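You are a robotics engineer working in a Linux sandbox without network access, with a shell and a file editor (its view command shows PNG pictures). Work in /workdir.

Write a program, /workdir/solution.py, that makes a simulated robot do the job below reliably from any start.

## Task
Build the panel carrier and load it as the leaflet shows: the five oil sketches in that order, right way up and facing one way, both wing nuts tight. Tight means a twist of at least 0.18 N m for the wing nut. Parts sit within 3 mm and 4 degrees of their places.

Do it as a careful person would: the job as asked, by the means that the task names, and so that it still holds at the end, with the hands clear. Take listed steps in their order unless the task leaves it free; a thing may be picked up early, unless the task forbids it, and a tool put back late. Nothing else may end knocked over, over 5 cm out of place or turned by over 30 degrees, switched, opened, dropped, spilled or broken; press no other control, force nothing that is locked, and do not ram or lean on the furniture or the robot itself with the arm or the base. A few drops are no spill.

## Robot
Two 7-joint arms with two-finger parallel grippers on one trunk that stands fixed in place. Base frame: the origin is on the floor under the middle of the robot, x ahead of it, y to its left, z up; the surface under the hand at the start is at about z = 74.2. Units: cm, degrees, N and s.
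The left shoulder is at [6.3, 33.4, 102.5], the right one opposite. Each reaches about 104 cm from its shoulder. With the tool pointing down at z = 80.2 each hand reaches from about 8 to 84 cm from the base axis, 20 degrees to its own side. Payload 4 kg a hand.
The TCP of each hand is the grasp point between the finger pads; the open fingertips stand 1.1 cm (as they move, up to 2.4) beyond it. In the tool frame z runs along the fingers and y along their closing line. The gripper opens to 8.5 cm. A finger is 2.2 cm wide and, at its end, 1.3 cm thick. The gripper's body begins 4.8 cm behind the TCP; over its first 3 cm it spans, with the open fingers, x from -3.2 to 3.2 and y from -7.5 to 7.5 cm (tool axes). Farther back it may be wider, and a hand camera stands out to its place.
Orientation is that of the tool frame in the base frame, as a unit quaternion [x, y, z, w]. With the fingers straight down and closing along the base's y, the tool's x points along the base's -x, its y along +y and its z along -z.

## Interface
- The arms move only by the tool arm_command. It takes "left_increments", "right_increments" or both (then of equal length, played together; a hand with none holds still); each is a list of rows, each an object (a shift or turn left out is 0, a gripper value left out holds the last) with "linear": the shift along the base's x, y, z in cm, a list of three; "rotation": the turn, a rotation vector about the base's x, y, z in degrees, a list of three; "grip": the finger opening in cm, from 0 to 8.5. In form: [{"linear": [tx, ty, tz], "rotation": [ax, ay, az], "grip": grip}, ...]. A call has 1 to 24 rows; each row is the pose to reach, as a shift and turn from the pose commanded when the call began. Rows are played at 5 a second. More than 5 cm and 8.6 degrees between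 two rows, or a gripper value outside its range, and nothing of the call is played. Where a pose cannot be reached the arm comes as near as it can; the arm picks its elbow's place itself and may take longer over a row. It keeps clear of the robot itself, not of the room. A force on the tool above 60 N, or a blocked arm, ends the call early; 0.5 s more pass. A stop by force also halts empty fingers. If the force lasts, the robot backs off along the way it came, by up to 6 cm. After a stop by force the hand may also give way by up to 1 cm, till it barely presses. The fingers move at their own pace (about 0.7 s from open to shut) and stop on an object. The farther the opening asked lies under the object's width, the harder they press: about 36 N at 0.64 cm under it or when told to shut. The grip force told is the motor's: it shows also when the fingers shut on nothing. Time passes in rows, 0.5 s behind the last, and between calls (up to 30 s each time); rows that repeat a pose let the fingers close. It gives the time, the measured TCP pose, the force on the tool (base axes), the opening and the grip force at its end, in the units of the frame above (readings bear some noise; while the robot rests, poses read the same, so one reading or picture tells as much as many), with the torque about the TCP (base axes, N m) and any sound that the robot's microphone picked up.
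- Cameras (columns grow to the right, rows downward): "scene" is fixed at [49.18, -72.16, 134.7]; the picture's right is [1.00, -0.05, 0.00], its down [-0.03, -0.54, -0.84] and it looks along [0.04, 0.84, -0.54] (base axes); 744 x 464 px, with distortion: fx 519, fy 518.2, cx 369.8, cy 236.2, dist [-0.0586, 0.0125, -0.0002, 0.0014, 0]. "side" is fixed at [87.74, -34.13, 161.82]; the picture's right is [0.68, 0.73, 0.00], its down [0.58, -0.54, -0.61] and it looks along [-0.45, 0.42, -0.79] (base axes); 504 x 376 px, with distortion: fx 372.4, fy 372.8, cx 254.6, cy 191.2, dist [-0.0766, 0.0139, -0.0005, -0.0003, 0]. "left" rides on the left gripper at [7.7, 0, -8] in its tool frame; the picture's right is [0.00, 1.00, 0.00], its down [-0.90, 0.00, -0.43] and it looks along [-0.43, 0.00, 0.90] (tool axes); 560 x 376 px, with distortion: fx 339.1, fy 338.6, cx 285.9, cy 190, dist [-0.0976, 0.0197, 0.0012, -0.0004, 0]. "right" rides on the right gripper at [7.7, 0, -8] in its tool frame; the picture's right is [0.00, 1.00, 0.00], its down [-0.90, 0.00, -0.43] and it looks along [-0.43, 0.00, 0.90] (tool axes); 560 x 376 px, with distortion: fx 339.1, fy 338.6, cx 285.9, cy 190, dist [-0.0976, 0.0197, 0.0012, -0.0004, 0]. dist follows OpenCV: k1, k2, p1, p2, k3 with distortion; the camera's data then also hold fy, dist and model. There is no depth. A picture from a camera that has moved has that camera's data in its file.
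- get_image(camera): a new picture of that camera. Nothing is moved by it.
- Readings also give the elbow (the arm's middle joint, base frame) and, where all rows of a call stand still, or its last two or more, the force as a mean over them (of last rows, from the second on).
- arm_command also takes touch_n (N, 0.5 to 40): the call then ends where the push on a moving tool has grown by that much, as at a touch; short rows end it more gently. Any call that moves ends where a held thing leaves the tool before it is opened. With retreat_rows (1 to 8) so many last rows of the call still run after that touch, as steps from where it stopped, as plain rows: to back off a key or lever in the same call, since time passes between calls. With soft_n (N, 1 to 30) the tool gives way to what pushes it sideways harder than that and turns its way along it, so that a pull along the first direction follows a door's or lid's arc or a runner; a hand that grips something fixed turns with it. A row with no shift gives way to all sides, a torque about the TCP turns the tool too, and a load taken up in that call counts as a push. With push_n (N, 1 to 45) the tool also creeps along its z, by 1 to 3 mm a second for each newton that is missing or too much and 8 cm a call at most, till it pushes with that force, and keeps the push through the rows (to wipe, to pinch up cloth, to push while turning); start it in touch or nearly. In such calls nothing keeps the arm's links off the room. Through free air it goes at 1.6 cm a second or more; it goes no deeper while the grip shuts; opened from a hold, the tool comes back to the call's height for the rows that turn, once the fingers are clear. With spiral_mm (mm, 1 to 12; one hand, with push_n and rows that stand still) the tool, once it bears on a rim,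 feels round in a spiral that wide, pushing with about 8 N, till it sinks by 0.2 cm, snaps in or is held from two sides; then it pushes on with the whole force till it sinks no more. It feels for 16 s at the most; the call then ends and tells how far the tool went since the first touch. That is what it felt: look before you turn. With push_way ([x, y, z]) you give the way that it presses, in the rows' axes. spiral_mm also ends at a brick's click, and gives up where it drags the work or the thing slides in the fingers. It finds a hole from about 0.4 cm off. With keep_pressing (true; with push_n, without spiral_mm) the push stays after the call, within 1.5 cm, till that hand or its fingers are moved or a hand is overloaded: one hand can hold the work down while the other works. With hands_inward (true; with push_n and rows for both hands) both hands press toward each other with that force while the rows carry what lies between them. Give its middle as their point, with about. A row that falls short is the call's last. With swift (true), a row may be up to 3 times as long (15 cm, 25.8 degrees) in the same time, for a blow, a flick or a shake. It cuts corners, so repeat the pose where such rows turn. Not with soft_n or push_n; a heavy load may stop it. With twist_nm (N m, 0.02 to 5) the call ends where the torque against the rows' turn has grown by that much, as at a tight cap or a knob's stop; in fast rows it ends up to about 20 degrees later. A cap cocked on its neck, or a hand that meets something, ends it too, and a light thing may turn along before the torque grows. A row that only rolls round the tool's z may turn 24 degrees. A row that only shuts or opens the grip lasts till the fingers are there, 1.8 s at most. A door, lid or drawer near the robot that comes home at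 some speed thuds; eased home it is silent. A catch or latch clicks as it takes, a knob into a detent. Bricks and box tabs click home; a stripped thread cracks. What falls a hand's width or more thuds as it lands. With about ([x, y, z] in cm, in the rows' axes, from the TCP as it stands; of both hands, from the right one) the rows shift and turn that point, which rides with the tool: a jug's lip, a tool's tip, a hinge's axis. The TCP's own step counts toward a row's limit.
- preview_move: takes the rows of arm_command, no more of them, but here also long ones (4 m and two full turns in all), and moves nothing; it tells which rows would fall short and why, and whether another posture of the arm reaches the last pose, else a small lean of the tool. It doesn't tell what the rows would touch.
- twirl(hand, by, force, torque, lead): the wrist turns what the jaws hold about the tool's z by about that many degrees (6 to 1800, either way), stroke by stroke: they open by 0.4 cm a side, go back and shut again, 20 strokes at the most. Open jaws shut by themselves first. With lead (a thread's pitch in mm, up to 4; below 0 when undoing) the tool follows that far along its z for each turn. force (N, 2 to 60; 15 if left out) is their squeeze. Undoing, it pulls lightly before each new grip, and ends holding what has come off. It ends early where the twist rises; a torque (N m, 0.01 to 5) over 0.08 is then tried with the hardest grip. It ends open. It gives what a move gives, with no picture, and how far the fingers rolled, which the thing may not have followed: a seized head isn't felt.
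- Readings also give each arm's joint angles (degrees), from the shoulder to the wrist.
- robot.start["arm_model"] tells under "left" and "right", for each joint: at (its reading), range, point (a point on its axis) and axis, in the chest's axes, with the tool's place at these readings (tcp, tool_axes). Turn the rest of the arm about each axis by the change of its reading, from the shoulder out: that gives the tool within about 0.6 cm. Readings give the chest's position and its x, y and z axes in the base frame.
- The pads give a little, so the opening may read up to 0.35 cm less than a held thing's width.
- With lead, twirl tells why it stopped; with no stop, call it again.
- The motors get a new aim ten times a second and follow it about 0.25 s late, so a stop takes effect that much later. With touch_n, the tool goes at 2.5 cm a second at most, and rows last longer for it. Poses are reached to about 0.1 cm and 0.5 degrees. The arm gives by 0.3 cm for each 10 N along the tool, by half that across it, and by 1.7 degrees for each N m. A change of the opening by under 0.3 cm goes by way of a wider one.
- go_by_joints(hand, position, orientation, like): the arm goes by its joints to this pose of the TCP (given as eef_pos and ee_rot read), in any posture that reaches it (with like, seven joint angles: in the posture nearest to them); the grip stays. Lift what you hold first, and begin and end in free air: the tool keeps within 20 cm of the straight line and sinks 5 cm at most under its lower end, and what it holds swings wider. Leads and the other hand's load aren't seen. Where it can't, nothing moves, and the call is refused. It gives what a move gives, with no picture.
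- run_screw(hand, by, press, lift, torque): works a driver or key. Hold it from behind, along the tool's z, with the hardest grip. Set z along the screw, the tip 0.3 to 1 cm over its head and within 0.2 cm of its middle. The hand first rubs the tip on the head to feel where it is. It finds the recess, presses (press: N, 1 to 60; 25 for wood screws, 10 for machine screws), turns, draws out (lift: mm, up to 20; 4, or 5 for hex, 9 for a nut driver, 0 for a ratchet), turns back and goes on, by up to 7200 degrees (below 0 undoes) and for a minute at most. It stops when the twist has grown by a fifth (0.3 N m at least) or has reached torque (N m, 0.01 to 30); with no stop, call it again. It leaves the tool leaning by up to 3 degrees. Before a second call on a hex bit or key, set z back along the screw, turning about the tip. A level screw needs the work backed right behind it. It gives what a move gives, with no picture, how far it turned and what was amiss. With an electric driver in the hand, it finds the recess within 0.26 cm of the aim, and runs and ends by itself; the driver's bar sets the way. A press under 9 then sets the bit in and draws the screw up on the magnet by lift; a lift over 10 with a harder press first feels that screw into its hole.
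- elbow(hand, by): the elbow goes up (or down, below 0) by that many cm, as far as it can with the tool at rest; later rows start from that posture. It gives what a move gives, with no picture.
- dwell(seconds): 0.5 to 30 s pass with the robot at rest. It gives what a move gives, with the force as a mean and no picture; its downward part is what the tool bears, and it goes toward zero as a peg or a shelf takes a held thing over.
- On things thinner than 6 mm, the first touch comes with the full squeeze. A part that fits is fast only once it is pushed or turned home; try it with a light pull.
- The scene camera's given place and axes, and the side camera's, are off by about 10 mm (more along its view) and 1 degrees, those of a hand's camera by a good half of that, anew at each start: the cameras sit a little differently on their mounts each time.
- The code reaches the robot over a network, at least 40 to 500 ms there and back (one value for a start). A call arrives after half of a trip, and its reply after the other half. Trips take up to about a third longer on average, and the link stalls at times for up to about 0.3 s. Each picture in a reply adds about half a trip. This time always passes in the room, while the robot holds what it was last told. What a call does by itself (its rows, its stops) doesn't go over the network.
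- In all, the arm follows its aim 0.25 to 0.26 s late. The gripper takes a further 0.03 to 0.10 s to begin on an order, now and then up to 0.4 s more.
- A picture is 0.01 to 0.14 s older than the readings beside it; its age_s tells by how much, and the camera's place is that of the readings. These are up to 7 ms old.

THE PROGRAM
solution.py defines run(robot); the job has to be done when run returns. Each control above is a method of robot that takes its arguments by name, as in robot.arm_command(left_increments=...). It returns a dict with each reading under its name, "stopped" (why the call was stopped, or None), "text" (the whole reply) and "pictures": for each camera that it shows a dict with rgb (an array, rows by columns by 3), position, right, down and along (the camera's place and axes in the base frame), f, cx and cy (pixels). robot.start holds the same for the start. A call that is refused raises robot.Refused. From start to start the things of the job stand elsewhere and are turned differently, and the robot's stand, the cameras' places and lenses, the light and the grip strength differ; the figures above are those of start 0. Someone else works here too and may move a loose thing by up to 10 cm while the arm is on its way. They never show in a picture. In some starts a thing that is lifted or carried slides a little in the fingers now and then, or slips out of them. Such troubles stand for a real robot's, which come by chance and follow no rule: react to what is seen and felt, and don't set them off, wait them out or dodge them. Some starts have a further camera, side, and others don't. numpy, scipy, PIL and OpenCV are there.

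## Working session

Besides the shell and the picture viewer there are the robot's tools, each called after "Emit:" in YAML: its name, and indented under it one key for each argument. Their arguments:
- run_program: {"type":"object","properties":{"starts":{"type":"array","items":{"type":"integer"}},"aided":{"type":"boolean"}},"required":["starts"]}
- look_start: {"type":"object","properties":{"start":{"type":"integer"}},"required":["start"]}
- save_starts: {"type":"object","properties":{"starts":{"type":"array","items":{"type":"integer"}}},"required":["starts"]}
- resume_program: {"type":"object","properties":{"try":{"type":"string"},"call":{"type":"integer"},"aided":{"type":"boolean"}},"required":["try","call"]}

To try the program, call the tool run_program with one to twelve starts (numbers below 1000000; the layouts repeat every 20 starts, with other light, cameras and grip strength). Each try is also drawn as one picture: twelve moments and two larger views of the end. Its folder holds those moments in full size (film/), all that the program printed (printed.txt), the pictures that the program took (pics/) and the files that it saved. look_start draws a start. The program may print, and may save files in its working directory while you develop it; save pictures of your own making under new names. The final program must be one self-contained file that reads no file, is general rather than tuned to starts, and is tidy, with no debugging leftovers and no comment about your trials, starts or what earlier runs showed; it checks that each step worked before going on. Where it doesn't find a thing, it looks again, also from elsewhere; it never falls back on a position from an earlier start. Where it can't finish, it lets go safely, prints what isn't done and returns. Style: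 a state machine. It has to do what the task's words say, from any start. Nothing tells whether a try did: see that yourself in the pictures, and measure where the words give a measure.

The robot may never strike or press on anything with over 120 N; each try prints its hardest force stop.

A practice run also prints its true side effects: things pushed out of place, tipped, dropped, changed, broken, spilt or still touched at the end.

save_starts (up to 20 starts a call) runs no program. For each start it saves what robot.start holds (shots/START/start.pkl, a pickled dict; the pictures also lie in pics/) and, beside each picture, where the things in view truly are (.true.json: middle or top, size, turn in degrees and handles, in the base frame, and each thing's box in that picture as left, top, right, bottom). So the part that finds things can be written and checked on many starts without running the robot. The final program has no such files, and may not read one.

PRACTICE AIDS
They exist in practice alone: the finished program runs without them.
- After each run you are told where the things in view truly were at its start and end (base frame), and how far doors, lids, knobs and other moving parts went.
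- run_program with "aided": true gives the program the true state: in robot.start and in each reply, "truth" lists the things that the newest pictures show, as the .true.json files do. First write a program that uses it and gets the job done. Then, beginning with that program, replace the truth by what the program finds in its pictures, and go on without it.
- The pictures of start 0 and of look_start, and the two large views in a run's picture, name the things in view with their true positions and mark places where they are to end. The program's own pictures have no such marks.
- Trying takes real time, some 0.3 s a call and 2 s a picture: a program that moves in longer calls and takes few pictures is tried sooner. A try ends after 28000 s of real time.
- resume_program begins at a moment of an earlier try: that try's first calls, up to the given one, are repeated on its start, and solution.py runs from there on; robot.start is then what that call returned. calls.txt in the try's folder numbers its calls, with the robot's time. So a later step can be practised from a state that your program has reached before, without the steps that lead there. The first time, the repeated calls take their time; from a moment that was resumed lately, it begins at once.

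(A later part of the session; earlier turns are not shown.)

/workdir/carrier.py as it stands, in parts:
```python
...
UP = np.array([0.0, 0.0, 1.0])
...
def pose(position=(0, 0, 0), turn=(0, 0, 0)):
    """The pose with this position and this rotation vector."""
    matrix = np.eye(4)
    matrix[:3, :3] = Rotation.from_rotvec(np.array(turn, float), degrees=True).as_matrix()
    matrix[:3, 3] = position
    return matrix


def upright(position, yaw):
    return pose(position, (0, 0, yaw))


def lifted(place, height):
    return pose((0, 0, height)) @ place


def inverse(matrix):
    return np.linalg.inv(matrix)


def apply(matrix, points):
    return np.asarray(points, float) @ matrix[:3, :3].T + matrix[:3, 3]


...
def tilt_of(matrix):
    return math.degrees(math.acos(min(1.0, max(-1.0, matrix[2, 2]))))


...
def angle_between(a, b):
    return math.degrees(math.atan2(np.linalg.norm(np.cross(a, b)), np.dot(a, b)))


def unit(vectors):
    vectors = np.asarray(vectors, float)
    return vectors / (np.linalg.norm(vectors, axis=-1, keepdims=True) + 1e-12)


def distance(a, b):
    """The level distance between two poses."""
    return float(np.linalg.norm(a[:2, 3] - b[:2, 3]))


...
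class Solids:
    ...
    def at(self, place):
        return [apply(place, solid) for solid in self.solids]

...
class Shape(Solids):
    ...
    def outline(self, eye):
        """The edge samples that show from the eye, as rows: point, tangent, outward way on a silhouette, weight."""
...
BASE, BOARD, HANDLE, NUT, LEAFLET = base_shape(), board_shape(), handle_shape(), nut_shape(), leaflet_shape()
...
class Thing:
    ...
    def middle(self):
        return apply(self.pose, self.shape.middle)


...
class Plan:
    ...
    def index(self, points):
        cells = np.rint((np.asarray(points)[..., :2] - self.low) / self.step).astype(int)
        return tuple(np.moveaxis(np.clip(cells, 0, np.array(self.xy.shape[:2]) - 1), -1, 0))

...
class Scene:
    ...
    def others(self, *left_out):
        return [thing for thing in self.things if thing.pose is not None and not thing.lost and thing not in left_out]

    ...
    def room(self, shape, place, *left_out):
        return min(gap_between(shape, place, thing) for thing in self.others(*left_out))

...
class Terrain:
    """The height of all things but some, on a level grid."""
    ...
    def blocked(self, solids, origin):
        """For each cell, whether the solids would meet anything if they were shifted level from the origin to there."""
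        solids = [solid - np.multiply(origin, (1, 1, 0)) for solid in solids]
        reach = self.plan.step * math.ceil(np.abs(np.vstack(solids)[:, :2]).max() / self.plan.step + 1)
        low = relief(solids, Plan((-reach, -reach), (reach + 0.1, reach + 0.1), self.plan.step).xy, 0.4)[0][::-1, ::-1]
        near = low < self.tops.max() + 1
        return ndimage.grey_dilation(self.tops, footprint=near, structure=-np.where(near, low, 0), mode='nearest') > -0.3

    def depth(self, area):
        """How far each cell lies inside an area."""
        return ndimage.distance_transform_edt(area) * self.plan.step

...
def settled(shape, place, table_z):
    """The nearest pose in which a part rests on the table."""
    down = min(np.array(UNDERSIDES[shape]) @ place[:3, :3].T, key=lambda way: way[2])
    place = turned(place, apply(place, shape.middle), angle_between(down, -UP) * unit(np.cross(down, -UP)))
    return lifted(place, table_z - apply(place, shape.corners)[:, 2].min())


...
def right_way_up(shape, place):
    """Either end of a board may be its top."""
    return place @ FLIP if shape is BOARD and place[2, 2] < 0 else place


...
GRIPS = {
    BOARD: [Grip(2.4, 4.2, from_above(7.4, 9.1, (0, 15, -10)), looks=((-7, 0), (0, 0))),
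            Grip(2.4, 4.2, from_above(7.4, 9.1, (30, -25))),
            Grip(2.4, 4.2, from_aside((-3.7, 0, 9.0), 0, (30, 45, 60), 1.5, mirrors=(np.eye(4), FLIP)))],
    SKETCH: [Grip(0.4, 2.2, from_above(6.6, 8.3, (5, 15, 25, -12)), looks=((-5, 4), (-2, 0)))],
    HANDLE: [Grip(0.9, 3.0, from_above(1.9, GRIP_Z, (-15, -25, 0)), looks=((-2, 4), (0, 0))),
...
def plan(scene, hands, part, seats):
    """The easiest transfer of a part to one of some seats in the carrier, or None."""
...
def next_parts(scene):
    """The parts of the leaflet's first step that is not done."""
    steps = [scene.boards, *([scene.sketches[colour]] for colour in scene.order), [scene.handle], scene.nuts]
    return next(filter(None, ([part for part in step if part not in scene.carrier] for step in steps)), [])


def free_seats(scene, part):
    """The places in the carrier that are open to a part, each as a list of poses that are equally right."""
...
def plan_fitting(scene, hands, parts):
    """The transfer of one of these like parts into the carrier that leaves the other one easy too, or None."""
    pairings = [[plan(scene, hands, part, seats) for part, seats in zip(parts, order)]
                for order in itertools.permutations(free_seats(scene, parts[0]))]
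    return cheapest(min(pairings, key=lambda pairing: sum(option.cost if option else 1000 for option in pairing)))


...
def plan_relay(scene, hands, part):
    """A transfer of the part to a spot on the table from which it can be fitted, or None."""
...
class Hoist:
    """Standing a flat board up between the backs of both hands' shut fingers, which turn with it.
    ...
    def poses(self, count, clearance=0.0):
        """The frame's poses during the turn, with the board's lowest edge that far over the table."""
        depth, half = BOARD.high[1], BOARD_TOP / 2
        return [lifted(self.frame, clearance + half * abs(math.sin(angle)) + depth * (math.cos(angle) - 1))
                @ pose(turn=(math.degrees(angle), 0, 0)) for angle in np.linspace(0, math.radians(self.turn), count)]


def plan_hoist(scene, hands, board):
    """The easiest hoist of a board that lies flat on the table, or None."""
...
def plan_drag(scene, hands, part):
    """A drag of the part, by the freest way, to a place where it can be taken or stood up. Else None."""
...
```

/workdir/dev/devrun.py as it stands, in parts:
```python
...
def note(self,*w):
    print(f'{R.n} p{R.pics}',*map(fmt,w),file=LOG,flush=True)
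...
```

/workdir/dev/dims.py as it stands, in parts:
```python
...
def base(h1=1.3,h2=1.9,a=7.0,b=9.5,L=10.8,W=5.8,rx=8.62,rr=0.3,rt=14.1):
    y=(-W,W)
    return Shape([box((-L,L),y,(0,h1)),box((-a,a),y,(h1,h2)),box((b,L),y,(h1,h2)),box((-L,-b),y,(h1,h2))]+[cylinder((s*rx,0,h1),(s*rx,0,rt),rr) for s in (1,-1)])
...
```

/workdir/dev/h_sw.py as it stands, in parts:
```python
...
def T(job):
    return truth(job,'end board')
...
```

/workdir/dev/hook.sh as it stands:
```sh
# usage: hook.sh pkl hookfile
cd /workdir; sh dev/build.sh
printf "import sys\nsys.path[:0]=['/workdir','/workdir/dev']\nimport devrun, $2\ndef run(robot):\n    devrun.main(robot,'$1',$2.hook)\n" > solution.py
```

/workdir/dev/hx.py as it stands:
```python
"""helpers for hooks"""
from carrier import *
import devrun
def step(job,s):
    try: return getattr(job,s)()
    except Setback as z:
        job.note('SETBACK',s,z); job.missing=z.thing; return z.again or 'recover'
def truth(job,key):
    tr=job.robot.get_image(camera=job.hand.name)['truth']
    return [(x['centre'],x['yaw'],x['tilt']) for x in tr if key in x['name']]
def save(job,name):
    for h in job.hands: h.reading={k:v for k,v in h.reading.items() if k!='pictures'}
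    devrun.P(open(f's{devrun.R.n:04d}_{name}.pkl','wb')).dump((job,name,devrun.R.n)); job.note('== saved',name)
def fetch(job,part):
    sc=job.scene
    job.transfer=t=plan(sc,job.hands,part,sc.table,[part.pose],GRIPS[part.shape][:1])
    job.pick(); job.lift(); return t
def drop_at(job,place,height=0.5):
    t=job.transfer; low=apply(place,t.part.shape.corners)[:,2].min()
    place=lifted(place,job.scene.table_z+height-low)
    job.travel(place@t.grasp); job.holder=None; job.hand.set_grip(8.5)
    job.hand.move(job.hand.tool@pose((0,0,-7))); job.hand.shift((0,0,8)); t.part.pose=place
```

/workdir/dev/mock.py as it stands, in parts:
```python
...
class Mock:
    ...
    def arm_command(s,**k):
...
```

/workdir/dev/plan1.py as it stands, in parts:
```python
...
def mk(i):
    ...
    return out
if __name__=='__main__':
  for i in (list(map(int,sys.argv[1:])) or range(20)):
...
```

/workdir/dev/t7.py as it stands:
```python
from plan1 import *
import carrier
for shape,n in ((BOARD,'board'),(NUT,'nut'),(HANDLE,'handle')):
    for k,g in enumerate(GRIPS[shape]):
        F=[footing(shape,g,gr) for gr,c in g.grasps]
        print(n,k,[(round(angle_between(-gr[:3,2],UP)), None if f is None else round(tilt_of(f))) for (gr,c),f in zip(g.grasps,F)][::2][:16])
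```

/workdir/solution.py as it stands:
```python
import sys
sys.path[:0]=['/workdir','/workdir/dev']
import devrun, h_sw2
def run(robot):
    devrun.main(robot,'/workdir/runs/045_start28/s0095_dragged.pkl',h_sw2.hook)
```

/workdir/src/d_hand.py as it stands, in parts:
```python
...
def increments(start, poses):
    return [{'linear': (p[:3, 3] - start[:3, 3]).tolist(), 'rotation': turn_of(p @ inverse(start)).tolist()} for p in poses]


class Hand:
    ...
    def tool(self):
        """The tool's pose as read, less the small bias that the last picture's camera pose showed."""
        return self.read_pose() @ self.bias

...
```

```bash
cd /workdir/dev; sed -i 's/\[::2\]\[:16\]/[1::2][:16]/' t7.py; python t7.py | grep -E "nut 4|handle 2"; cat > t8.py <<'E'
"""offline planning of rescues on the 20 layouts"""
from plan1 import *
import random, time, sys
from devrun import fmt
def layout(i):
    sc,hands=mk(i); x=min(t.pose[0,3] for t in sc.others())-12
    sc.outline=np.array([(x,-55,74.2),(90,-55,74.2),(90,55,74.2),(x,55,74.2)],float); return sc,hands
def fit_all(sc,hands,until):
    while (parts:=next_parts(sc))[0].shape is not until:
        p=parts[0]; p.pose=sc.base.pose@free_seats(sc,p)[0][0]; sc.carrier.append(p)
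def fall(sc,part,rnd,down):
    while True:
        s=rnd.uniform(0.1,1); c=part.pose[:3,3]*(1-s)+s*sc.base.pose[:3,3]+np.array([rnd.gauss(0,6),rnd.gauss(0,6),0])
        R=pose(turn=(0,0,rnd.uniform(0,360)))@pose(turn=angle_between(down,-UP)*unit(np.cross(down,-UP)))
        place=settled(part.shape,pose(c)@R@pose(-part.shape.middle),74.2)
        if sc.room(part.shape,place,part)>0.05 and c[0]>sc.outline[0,0]+2: part.pose=place; part.astray=tilt_of(place)>5; return
def solve(sc,hands,part):
    out=[]
    for _ in range(4):
        t0=time.time()
        if not part.astray and (t:=plan_fitting(sc,hands,[part])): out.append('fit'); return out
        if t:=plan_relay(sc,hands,part):
            out.append(f'relay g{GRIPS[part.shape].index(t.grip)} {t.hand.name[0]} c{t.cost:.0f} d{distance(t.seat,part.pose):.0f} {time.time()-t0:.0f}s'); return out
        if h:=plan_hoist(sc,hands,part):
            out.append(f'hoist c{h.cost:.0f} {time.time()-t0:.0f}s'); part.pose=right_way_up(BOARD,h.poses(2)[-1]@inverse(h.frame)@part.pose); part.astray=False; continue
        if d:=plan_drag(sc,hands,part):
            ter=Terrain(sc,part); dep=ter.depth(ter.blocked(part.shape.at(part.pose),part.middle))
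            worst=max(dep[ter.plan.index(part.middle+t[:3,3]-d.tools[0][:3,3])] for t in d.tools)
            out.append(f'drag {d.hand.name[0]} {len(d.tools)}st dep{worst:.1f} to {apply(d.goal,part.shape.middle)[:2].round()} {time.time()-t0:.0f}s'); part.pose=d.goal; part.astray=True; continue
        out.append(f'NONE {time.time()-t0:.0f}s'); return out
    return out+['LOOP']
if __name__=='__main__':
    kind=sys.argv[1]
    for i in map(int,sys.argv[2:]):
        rnd=random.Random(i); sc,hands=layout(i%20)
        shape,down={'board':(BOARD,(0,1,0)),'nut':(NUT,(0,.887,.462)),'unut':(NUT,(0,0,-1)),'handle':(HANDLE,(0,.953,.302)),'uhandle':(HANDLE,(0,0,-1)),'uboard':(BOARD,(0,0,-1))}[kind]
        fit_all(sc,hands,shape); part=rnd.choice(next_parts(sc)); fall(sc,part,rnd,np.array(down,float))
        print(i,part.middle[:2].round(),f'room{sc.room(part.shape,part.pose,part):.1f}',' | '.join(solve(sc,hands,part)),flush=True)
E
(timeout 500 python t8.py board $(seq 0 11) > /tmp/a.txt 2>&1 & timeout 500 python t8.py nut $(seq 0 11) > /tmp/b.txt 2>&1; wait); cat /tmp/a.txt /tmp/b.txt
```

```text
nut 4 [(70, 4), (70, 4), (88, 20), (88, 20), (94, 26), (94, 26)]
handle 2 [(60, 0), (60, 0), (60, 12), (60, 12), (88, 20), (88, 20), (88, None), (88, None)]
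0 [53. 44.] room2.6 NONE 49s
1 [29. -1.] room0.7 NONE 66s
2 [30.  5.] room1.6 drag l 75st dep8.2 to [40. 39.] 9s | hoist c1 0s | fit
3 [53. 16.] room5.0 NONE 62s
4 [42. 19.] room3.4 NONE 30s
5 [45. 15.] room0.9 NONE 70s
6 [29.  8.] room3.6 NONE 64s
7 [26. 19.] room5.0 NONE 39s
8 [39.  9.] room2.0 NONE 38s
9 [35. 20.] room4.7 NONE 36s
10 [44.  3.] room1.6 drag l 61st dep0.0 to [39. 39.] 16s | hoist c1 0s | fit
0 [53.  5.] room5.0 relay g4 r c7 d1 2s
1 [53.  3.] room0.5 drag l 20st dep0.7 to [54. 11.] 11s | relay g4 l c7 d1 3s
2 [49. 11.] room5.0 relay g4 l c6 d1 2s
3 [57.  7.] room5.0 relay g4 l c23 d2 2s
4 [52. 14.] room1.9 relay g4 l c9 d4 6s
5 [ 46. -12.] room2.9 relay g4 l c32 d21 16s
6 [ 40. -18.] room0.9 relay g4 l c28 d5 2s
7 [56.  5.] room1.9 drag l 15st dep0.0 to [60.  0.] 10s | relay g4 r c9 d4 3s
8 [63. -9.] room0.7 drag r 13st dep0.7 to [65. -5.] 7s | relay g4 r c7 d8 13s
9 [66.  7.] room4.0 relay g4 l c12 d1 2s
10 [55.  8.] room5.0 relay g4 l c6 d1 2s
11 [57.  1.] room1.6 drag l 18st dep0.0 to [60.  8.] 17s | relay g4 r c10 d1 2s
```

```bash
cd /workdir/dev; cat > t9.py <<'E'
from t8 import *
import carrier
sc,hands=layout(int(sys.argv[1])); b=sc.boards[1]
print([(t.name,t.middle[:2].round().tolist()) for t in sc.others()]); print(sc.outline[0])
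if len(sys.argv)>2: carrier.cramp=lambda *a:0
for x in range(28,70,5):
    row=''
    for y in range(-20,50,6):
        best=min((Hoist(sc,hands,b,upright((x,y,75.4),yaw),turn,share).cost,yaw,turn) for yaw in range(30,151,15) for turn in(90,-90) for share in (0.5,0.4))
        row+=f'{best[0]:3.0f}@{best[1]:3d}{"+" if best[2]>0 else "-"} ' if best[0]<99 else '   .     '
    print(x,row,flush=True)
E
python t9.py 3 free; python t9.py 3
```

```text
[('base', [41.0, -0.0]), ('stand', [46.0, -35.0]), ('board', [50.0, 19.0]), ('board', [36.0, 23.0]), ('handle', [49.0, 34.0]), ('leaflet', [80.0, 3.0]), ('red', [46.0, -35.0]), ('yellow', [56.0, -30.0]), ('green', [36.0, -41.0]), ('blue', [51.0, -33.0]), ('purple', [41.0, -38.0]), ('nut', [59.0, -7.0]), ('nut', [51.0, -15.0])]
[ 23.7 -55.   74.2]
28    .        .        .        .        .        .        .        .        .        .        .        .     
33    .        .        .        .        .        .        .        .        .        .        .        .     
38   0@150+    .        .        .        .        .        .       0@ 30+   1@ 30+   2@ 75+    .        .     
43   1@150-   0@150-   0@150-    .       1@ 30-   0@ 30-   0@ 30-   1@ 45+   1@ 60+   1@ 60+   2@ 60+    .     
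48   0@135-   1@135-   2@120-   2@120-   2@ 60-   1@ 45-   1@ 45-   0@ 45-   0@ 60-   1@ 60-   5@ 60-    .     
53   2@105-    .        .        .       2@ 75-    .        .       1@ 60-   1@ 60-   3@ 60-    .        .     
58    .        .        .        .        .        .        .        .        .        .        .        .     
63    .        .        .        .        .        .        .        .        .        .        .        .     
68    .        .        .        .        .        .        .        .        .        .        .        .     
[('base', [41.0, -0.0]), ('stand', [46.0, -35.0]), ('board', [50.0, 19.0]), ('board', [36.0, 23.0]), ('handle', [49.0, 34.0]), ('leaflet', [80.0, 3.0]), ('red', [46.0, -35.0]), ('yellow', [56.0, -30.0]), ('green', [36.0, -41.0]), ('blue', [51.0, -33.0]), ('purple', [41.0, -38.0]), ('nut', [59.0, -7.0]), ('nut', [51.0, -15.0])]
[ 23.7 -55.   74.2]
28    .        .        .        .        .        .        .        .        .        .        .        .     
33    .        .        .        .        .        .        .        .        .        .        .        .     
38    .        .        .        .        .        .        .        .        .        .        .        .     
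43    .        .        .        .        .        .        .        .        .        .        .        .     
48    .        .        .        .        .        .        .        .        .        .        .        .     
53    .        .        .        .        .        .        .        .        .        .        .        .     
58    .        .        .        .        .        .        .        .        .        .        .        .     
63    .        .        .        .        .        .        .        .        .        .        .        .     
68    .        .        .        .        .        .        .        .        .        .        .        .     
```

```bash
cd /workdir/dev; cat > h_sw3.py <<'E'
from hx import *
from h_sw import T
def both(job,paths,**o):
    r=job.robot.arm_command(**{h.name+'_increments':increments(h.tool,p) for h,p in zip(job.hands,paths)},**o)
    for h in job.hands: h.reading=r
    job.note('both',o.get('push_n'),r['stopped'],*[(h.tool[:3,3],h.force) for h in job.hands],T(job)[-1])
def hook(job,state):
    r,l=job.hands
    def go(n,dz,rows=8):
        both(job,[[lifted(h.tool,dz*min(1,k/(rows-2))) for k in range(1,rows+1)] for h in job.hands],push_n=n,hands_inward=True,about=((l.tool-r.tool)[:3,3]/2).tolist())
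    go(6,0,10); go(6,3)
    for n in (5,4,3.3,2.7): go(n,0,12)
    for n in (2.7,2.7,2.2): go(n,1.7,10)
    go(1.8,0,10)
E
cd ..; sh dev/hook.sh /workdir/runs/047_start28/s0104_inplace.pkl h_sw3
```

```text
(no output)
```

Emit:
resume_program:
  try: "047_start28"
  call: 104
  aided: true

```text
start 28: the program ran to its end; ended at 318 s after 20 calls; force stops 0; side effects: carrier end is still touched; picture: runs/048_start28/film.png
truly, at the start (base frame, cm): carrier base middle [48.1, -9.4, 81.3], turned -87.0 degrees; grooved end board middle [44.4, 10.6, 79.6], turned 88.0 degrees; grooved end board middle [44.8, 26.5, 79.6], turned -71.0 degrees; purple oil sketch middle [46.9, -31.7, 79.8], turned -78.0 degrees; blue oil sketch middle [57.9, -29.3, 79.8], turned -78.0 degrees; green oil sketch middle [41.4, -32.9, 79.8], turned -78.0 degrees; yellow oil sketch middle [63.3, -28.1, 79.8], turned -78.0 degrees; red oil sketch middle [52.4, -30.5, 79.8], turned -78.0 degrees; carrying handle middle [58.6, 8.4, 76.7], turned 89.0 degrees; wing nut middle [63.7, -0.1, 75.3], turned -137.0 degrees; wing nut middle [61.2, -11.0, 75.3], turned 117.0 degrees; slotted drying stand middle [52.4, -30.5, 75.4], turned -78.0 degrees; leaflet middle [85.0, -7.8, 87.5], turned -98.0 degrees
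truly, at the end (base frame, cm): carrier base middle [48.1, -9.4, 81.3], turned -87.0 degrees; grooved end board middle [44.4, 10.6, 79.6], turned 88.0 degrees; grooved end board middle [39.5, 28.0, 80.0], turned -34.0 degrees; purple oil sketch middle [46.9, -31.7, 79.8], turned -78.0 degrees; blue oil sketch middle [57.9, -29.3, 79.8], turned -78.0 degrees; green oil sketch middle [58.2, 21.2, 75.3], turned -75.0 degrees; yellow oil sketch middle [63.3, -28.1, 79.8], turned -78.0 degrees; red oil sketch middle [52.4, -30.5, 79.8], turned -78.0 degrees; carrying handle middle [58.6, 8.4, 76.7], turned 89.0 degrees; wing nut middle [63.7, -0.1, 75.3], turned -137.0 degrees; wing nut middle [61.2, -11.0, 75.3], turned 117.0 degrees
```

```bash
cd /workdir; cut -c1-300 runs/048_start28/log.txt
```

```text
104 p0 resume diff [0.02 -0.00 -0.05 | -0.2 -0.2 -0.1]
104 p0 resume diff [-0.04 0.02 -0.07 | -0.1 -0.0 0.0]
106 p1 both 6 None ([35.11 21.86 77.33] [-1.85 -3.59  1.58]) ([43.72 34.59 77.38] [ 2.18  3.13 -0.57]) ([42.1, 26.3, 75.4] -129.00 90)
108 p2 both 6 None ([35.06 21.83 80.09] [-3.33 -4.85 -1.01]) ([43.78 34.51 80.34] [ 3.27  5.3  -0.51]) ([42.0, 26.3, 77.8] -42.00 82)
110 p3 both 5 None ([35.07 21.8  80.17] [-2.94 -4.59 -0.63]) ([43.7  34.57 80.4 ] [ 2.9   4.6  -0.61]) ([41.8, 26.5, 77.2] -36.00 70)
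112 p4 both 4 None ([35.11 21.77 80.2 ] [-2.43 -3.5  -0.89]) ([43.73 34.55 80.39] [ 2.31  3.35 -0.48]) ([41.8, 26.4, 77.2] -35.00 70)
114 p5 both 3.30 None ([35.1  21.81 80.2 ] [-1.81 -2.63 -0.22]) ([43.74 34.58 80.4 ] [ 1.84  2.94 -0.78]) ([41.8, 26.5, 77.2] -36.00 70)
116 p6 both 2.70 None ([35.07 21.77 80.25] [-1.58 -2.27 -0.88]) ([43.7  34.57 80.38] [ 1.67  2.06 -0.31]) ([41.8, 26.4, 77.2] -35.00 70)
118 p7 both 2.70 None ([35.13 21.74 81.97] [-1.87 -2.47 -0.88]) ([43.74 34.6  82.07] [ 1.83  2.2  -0.61]) ([41.5, 26.7, 78.2] -34.00 57)
120 p8 both 2.70 None ([35.09 21.78 83.66] [-1.45 -2.64 -0.88]) ([43.73 34.59 83.78] [ 1.41  2.38 -0.46]) ([40.8, 27.2, 79.2] -34.00 39)
122 p9 both 2.20 None ([35.03 21.77 85.46] [-1.11 -2.07 -0.95]) ([43.77 34.56 85.43] [ 1.17  2.   -0.95]) ([39.8, 27.8, 80.3] -34.00 19)
124 p10 both 1.80 None ([35.06 21.76 85.45] [-1.19 -1.44 -1.03]) ([43.78 34.58 85.41] [ 1.03  1.42 -0.82]) ([39.6, 27.9, 80.1] -34.00 17)
124 p10 == end t=318 real=69
```

```bash
cd /workdir; ls; wc -l src/*.py; cat dev/build.sh dev/final.sh dev/usedev.sh dev/hook.sh
```

```text
__pycache__
carrier.py
dev
pics
runs
shots
solution.py
src
start0
view
   210 src/a_geometry.py
    98 src/b_parts.py
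   423 src/c_vision.py
   172 src/d_hand.py
   254 src/e_scene.py
   154 src/e_stray.py
   364 src/f_plan.py
   718 src/g_job.py
  2393 total
cd /workdir; cat src/[a-z]_*.py > carrier.py
cd /workdir; cat src/[a-z]_*.py | grep -v 'self\.note(' > solution.py; python -m py_compile solution.py && wc -l solution.py
cd /workdir; sh dev/build.sh; printf "import sys\nsys.path.insert(0,'/workdir/dev')\nimport devrun\ndef run(robot):\n    devrun.main(robot)\n" > solution.py
# usage: hook.sh pkl hookfile
cd /workdir; sh dev/build.sh
printf "import sys\nsys.path[:0]=['/workdir','/workdir/dev']\nimport devrun, $2\ndef run(robot):\n    devrun.main(robot,'$1',$2.hook)\n" > solution.py
```

```bash
cd /workdir; cat src/a_geometry.py src/b_parts.py
```

```text
import contextlib
import functools
import itertools
import math

import cv2
import numpy as np
from scipy import fft, ndimage
from scipy.cluster.vq import kmeans2
from scipy.optimize import least_squares
from scipy.sparse import csgraph, coo_array
from scipy.spatial import ConvexHull, cKDTree
from scipy.spatial.transform import Rotation

UP = np.array([0.0, 0.0, 1.0])


# ---------------------------------------------------------------- poses (4 x 4, cm, degrees)

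def pose(position=(0, 0, 0), turn=(0, 0, 0)):
    """The pose with this position and this rotation vector."""
    matrix = np.eye(4)
    matrix[:3, :3] = Rotation.from_rotvec(np.array(turn, float), degrees=True).as_matrix()
    matrix[:3, 3] = position
    return matrix


def upright(position, yaw):
    return pose(position, (0, 0, yaw))


def lifted(place, height):
    return pose((0, 0, height)) @ place


def inverse(matrix):
    return np.linalg.inv(matrix)


def apply(matrix, points):
    return np.asarray(points, float) @ matrix[:3, :3].T + matrix[:3, 3]


def turn_of(matrix):
    return Rotation.from_matrix(matrix[:3, :3]).as_rotvec(degrees=True)


def yaw_of(matrix):
    return math.degrees(math.atan2(matrix[1, 0], matrix[0, 0]))


def tilt_of(matrix):
    return math.degrees(math.acos(min(1.0, max(-1.0, matrix[2, 2]))))


def wrap(angle, period=360.0):
    return (angle + period / 2) % period - period / 2


def angle_between(a, b):
    return math.degrees(math.atan2(np.linalg.norm(np.cross(a, b)), np.dot(a, b)))


def unit(vectors):
    vectors = np.asarray(vectors, float)
    return vectors / (np.linalg.norm(vectors, axis=-1, keepdims=True) + 1e-12)


def distance(a, b):
    """The level distance between two poses."""
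    return float(np.linalg.norm(a[:2, 3] - b[:2, 3]))


def turned(place, point, turn):
    """The pose turned by a rotation vector about a point."""
    return pose(point, turn) @ pose(np.negative(point)) @ place


def from_axes(position, axes):
    left, _, right = np.linalg.svd(np.array(axes, float).T)
    matrix = pose(position)
    matrix[:3, :3] = left @ right
    return matrix


HALF_TURN = upright((0, 0, 0), 180)


# ---------------------------------------------------------------- shapes

def box(x, y, z):
    return np.array(list(itertools.product(x, y, z)), float)


def ring(centre, u, v, count=20):
    angles = np.linspace(0, 2 * np.pi, count, endpoint=False)[:, None]
    return np.array(centre, float) + np.cos(angles) * u + np.sin(angles) * v


def cylinder(start, end, radius, end_radius=None):
    axis = unit(np.subtract(end, start))
    u = unit(np.cross(axis, (0.0, 1.0, 0.0) if abs(axis[1]) < 0.9 else UP))
    v = np.cross(axis, u)
    end_radius = end_radius or radius
    return np.vstack([ring(start, radius * u, radius * v), ring(end, end_radius * u, end_radius * v)])


class Solids:
    """A union of convex solids, each given by its corners."""

    def __init__(self, solids):
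        self.solids = solids
        self.hulls = [ConvexHull(solid) for solid in solids]
        self.planes = [np.unique(np.round(hull.equations, 6), axis=0) for hull in self.hulls]
        self.corners = np.vstack(solids)
        self.low, self.high = self.corners.min(0), self.corners.max(0)
        self.middle = (self.low + self.high) / 2
        self.radius = float(np.linalg.norm(self.corners - self.middle, axis=1).max())

    def at(self, place):
        return [apply(place, solid) for solid in self.solids]

    def clearance(self, points):
        """About how far each point lies outside."""
        return np.min([(points @ p[:, :3].T + p[:, 3]).max(1) for p in self.planes], axis=0)

    def hides(self, points, eye, grow=-0.01):
        """Which points lie behind the solids, seen from the eye."""
        hidden = np.zeros(len(points), bool)
        for planes in self.planes:
            at_point = points @ planes[:, :3].T + planes[:, 3] - grow
            slope = planes[:, :3] @ eye + planes[:, 3] - grow - at_point
            slope[np.abs(slope) < 1e-9] = 1e-9
            crossing = -at_point / slope
            enter = np.where(slope < 0, crossing, 0).max(1)
            leave = np.where(slope > 0, crossing, 1).min(1)
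            hidden |= np.maximum(enter, 0) < np.minimum(leave, 1)
        return hidden


class Shape(Solids):
    """Solids with sample points on their edges and round the holes in their top."""

    def __init__(self, solids, holes=(), spacing=0.25, least=1):
        super().__init__(solids)
        self.holes = holes
        edges = [edge for hull in self.hulls for edge in self._edges(hull)]
        for centre, radius in holes:
            rim = ring(centre, (radius, 0, 0), (0, radius, 0))
            edges += [(a, b, UP, UP) for a, b in zip(rim, np.roll(rim, 1, 0))]
        samples, weights = [], []
        for a, b, first, second in edges:
            count = max(least, round(np.linalg.norm(b - a) / spacing))
            samples += [(a + (b - a) * (k + 0.5) / count, unit(b - a), first, second) for k in range(count)]
            weights += [min(1.0, (6 / count) ** 0.5)] * count
        points, tangents, first, second = np.array(samples).transpose(1, 0, 2)
        cosine = (first * second).sum(1)
        sharp = (cosine < 0.8) | (cosine > 0.9999)
        outside = points + 0.004 * (first + second)
        across = 0.02 * unit(first - second) * sharp[:, None]
        keep = np.minimum(self.clearance(outside + across), self.clearance(outside - across)) > 0
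        self.points, self.tangents, self.sharp = points[keep], tangents[keep], sharp[keep]
        self.normals, self.weights = np.stack([first[keep], second[keep]]), np.array(weights)[keep]

    @staticmethod
    def _edges(hull):
        for i, neighbours in enumerate(hull.neighbors):
            for j in neighbours[neighbours > i]:
                first, second = hull.equations[i, :3], hull.equations[j, :3]
                if first @ second < 0.9999:
                    a, b = hull.points[np.intersect1d(hull.simplices[i], hull.simplices[j])]
                    yield a, b, first, second

    def patches(self):
        """Some patches of the open surface: their middles, and their normals scaled by their share of it."""
        random = np.random.default_rng(0)
        triangles = np.vstack([hull.points[hull.simplices] for hull in self.hulls])
        areas = np.linalg.norm(np.cross(triangles[:, 1] - triangles[:, 0], triangles[:, 2] - triangles[:, 0]), axis=1)
        drawn = random.choice(len(triangles), 4000, p=areas / areas.sum())
        points = np.einsum('nk,nkj->nj', random.dirichlet((1, 1, 1), len(drawn)), triangles[drawn])
        normals = np.vstack([hull.equations[:, :3] for hull in self.hulls])[drawn]
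        free = self.clearance(points + 0.6 * normals) > 0
        points, normals = points[free], normals[free]
        labels = kmeans2(np.c_[points, 0.2 * self.radius * normals], 70, minit='++', seed=0)[1]
        groups = [labels == label for label in np.unique(labels)]
        return np.array([points[g].mean(0) for g in groups]), np.array([normals[g].sum(0) / len(points) for g in groups])

    def outline(self, eye):
        """The edge samples that show from the eye, as rows: point, tangent, outward way on a silhouette, weight."""
        facing = ((eye - self.points) * self.normals).sum(2) > 0
        shown = np.where(self.sharp, facing.any(0), facing[0] != facing[1])
        shown[shown] = ~self.hides(self.points[shown], eye)
        outward = self.normals.sum(0) * (facing[0] != facing[1])[:, None]
        return np.c_[self.points, self.tangents, outward, self.weights][shown]


def relief(solids, xy, grow):
    """The lowest and the highest point over each level point of some convex solids, widened by a length."""
    low, high = np.full(xy.shape[:-1], np.inf), np.full(xy.shape[:-1], -np.inf)
    for solid in solids:
        planes = ConvexHull(solid).equations
        near = ((xy > solid[:, :2].min(0) - grow) & (xy < solid[:, :2].max(0) + grow)).all(-1)
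        slope = np.where(np.abs(planes[:, 2]) < 1e-6, 1e-6, planes[:, 2])
        z = (grow * np.hypot(planes[:, 0], planes[:, 1]) - xy[near] @ planes[:, :2].T - planes[:, 3]) / slope
        enter = np.where(slope < 0, z, solid[:, 2].min()).max(1)
        leave = np.where(slope > 0, z, solid[:, 2].max()).min(1)
        low[near] = np.minimum(low[near], np.where(enter < leave, enter, np.inf))
        high[near] = np.maximum(high[near], np.where(enter < leave, leave, -np.inf))
    return low, high


# ---------------------------------------------------------------- the parts
# Each part's frame has its origin in the middle of its foot, x along its length and z up.

HOUSING_Z, DECK_Z = 1.2, 1.7
ROD_X, ROD_TOP = 8.62, 14.05
BOARD_TOP, BORE_Y, GROOVE_PITCH, GROOVE_FLOOR = 10.86, -0.4, 2.0, 0.6
SKETCH_TOP, SLOT_Z = 10.0, 0.6
BAR_TOP, GRIP_Z = 1.1, 4.33
HUB_TOP, NUT_TOP, THREAD_PITCH = 1.0, 2.26, 0.1
NUT_SEAT_Z = HOUSING_Z + BOARD_TOP + BAR_TOP
LEAFLET_WIDTH, LEAFLET_DEPTH, LEAFLET_HEIGHT = 42.0, 18.6, 26.5


def base_shape():
    width = (-5.8, 5.8)
    solids = [box((-10.8, 10.8), width, (0, HOUSING_Z))]
    solids += [box(x, width, (HOUSING_Z, DECK_Z)) for x in ((-10.8, -9.48), (-6.95, 6.95), (9.48, 10.8))]
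    solids += [cylinder((x, 0, HOUSING_Z), (x, 0, ROD_TOP), 0.29) for x in (-ROD_X, ROD_X)]
    return Shape(solids)


def board_shape():
    """The grooves are on the +y side."""
    walls = [-5.6] + [k * GROOVE_PITCH + side * 0.28 for k in range(-2, 3) for side in (-1, 1)] + [5.6]
    solids = [box((-5.6, 5.6), (-1.2, GROOVE_FLOOR), (0, BOARD_TOP))]
    solids += [box(rib, (GROOVE_FLOOR, 1.2), (0, BOARD_TOP)) for rib in zip(walls[::2], walls[1::2])]
    return Shape(solids, [((0, BORE_Y, BOARD_TOP), 0.355)], spacing=0.2)


def handle_shape():
    solids = [box((-10.4, 10.4), (-1.5, 1.5), (0, BAR_TOP)), cylinder((-3.6, 0, GRIP_Z), (3.6, 0, GRIP_Z), 0.45)]
    solids += [cylinder((x, 0, BAR_TOP), (x, 0, GRIP_Z - 0.8), 0.45) for x in (-4.5, 4.5)]
    return Shape(solids, [((x, 0, BAR_TOP), 0.365) for x in (-ROD_X, ROD_X)], spacing=0.2)


def nut_shape():
    wings = [cylinder((x, -0.2, 1.58), (x, 0.2, 1.58), 0.66) for x in (-1.2, 1.2)]
    return Shape([cylinder((0, 0, 0), (0, 0, HUB_TOP), 0.85)] + wings, [((0, 0, HUB_TOP), 0.31)], spacing=0.1)


def leaflet_shape():
    """The origin is the middle of the lower edge; the sheet leans back toward +y."""
    side = [(0, 0), (LEAFLET_DEPTH, LEAFLET_HEIGHT), (LEAFLET_DEPTH, 0)]
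    return Shape([np.array([(x, y, z) for x in (-LEAFLET_WIDTH / 2, LEAFLET_WIDTH / 2) for y, z in side])],
                 spacing=0.5)


BASE, BOARD, HANDLE, NUT, LEAFLET = base_shape(), board_shape(), handle_shape(), nut_shape(), leaflet_shape()
SKETCH = Shape([box((-7.5, 7.5), (-0.2, 0.2), (0, SKETCH_TOP))], least=6)
STAND = Shape([box((-5.5, 5.5), (-13.5, 13.5), (0, 2.4))])
# Either end of a board may be its top.
FLIP = turned(np.eye(4), BOARD.middle, (0, 180, 0))


class Thing:
    """A part on the table, and where it was last seen.

    It is lost while it has to be looked for, and astray unless it stands on the table or in the stand.
    """

    def __init__(self, name, shape, place=None):
        self.name, self.shape, self.pose = name, shape, place
        self.lost = self.astray = False
        self.colour = name if shape is SKETCH else None

    @property
    def middle(self):
        return apply(self.pose, self.shape.middle)


# ---------------------------------------------------------------- the gripper, in its tool frame

WRIST_BACK = 30.95
CAMERA_MOUNT = pose((7.695, 0, -7.97), (-19.98, -19.98, 88.38))


def fingertip(opening):
    """How far the fingertips stand beyond the TCP."""
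    return 2.38 - 1.28 * (max(opening - 0.6, 0.0) / 7.9) ** 2


def fingers(opening):
    tip, half = fingertip(opening), opening / 2
    solids = []
    for side in (-1, 1):
        solids.append(box((-1.1, 1.1), (side * half, side * (half + 1.35)), (tip - 3.8, tip)))
        solids.append(box((-1.5, 1.5), (side * half, side * (half + 1.9)), (tip - 6, tip - 2.6)))
        solids.append(box((-1.9, 1.9), (0, side * min(7.5, half + 5.8)), (-8, tip - 5.0)))
    return solids


def hand_solids(opening):
    body = [box((-3.3, 3.3), (-6.5, 6.5), (-9, -4.8)), cylinder((0, 0, -9), (0, 0, -36), 4.8)[::2],
            box((-5.5, 0), (-2.5, 2.5), (-13, -8.7)), box((4.5, 11), (-2.5, 2.5), (-13, -6.3)),
            box((3, 8), (-5, 5), (-22, -14.5))]
    return fingers(opening) + body
```

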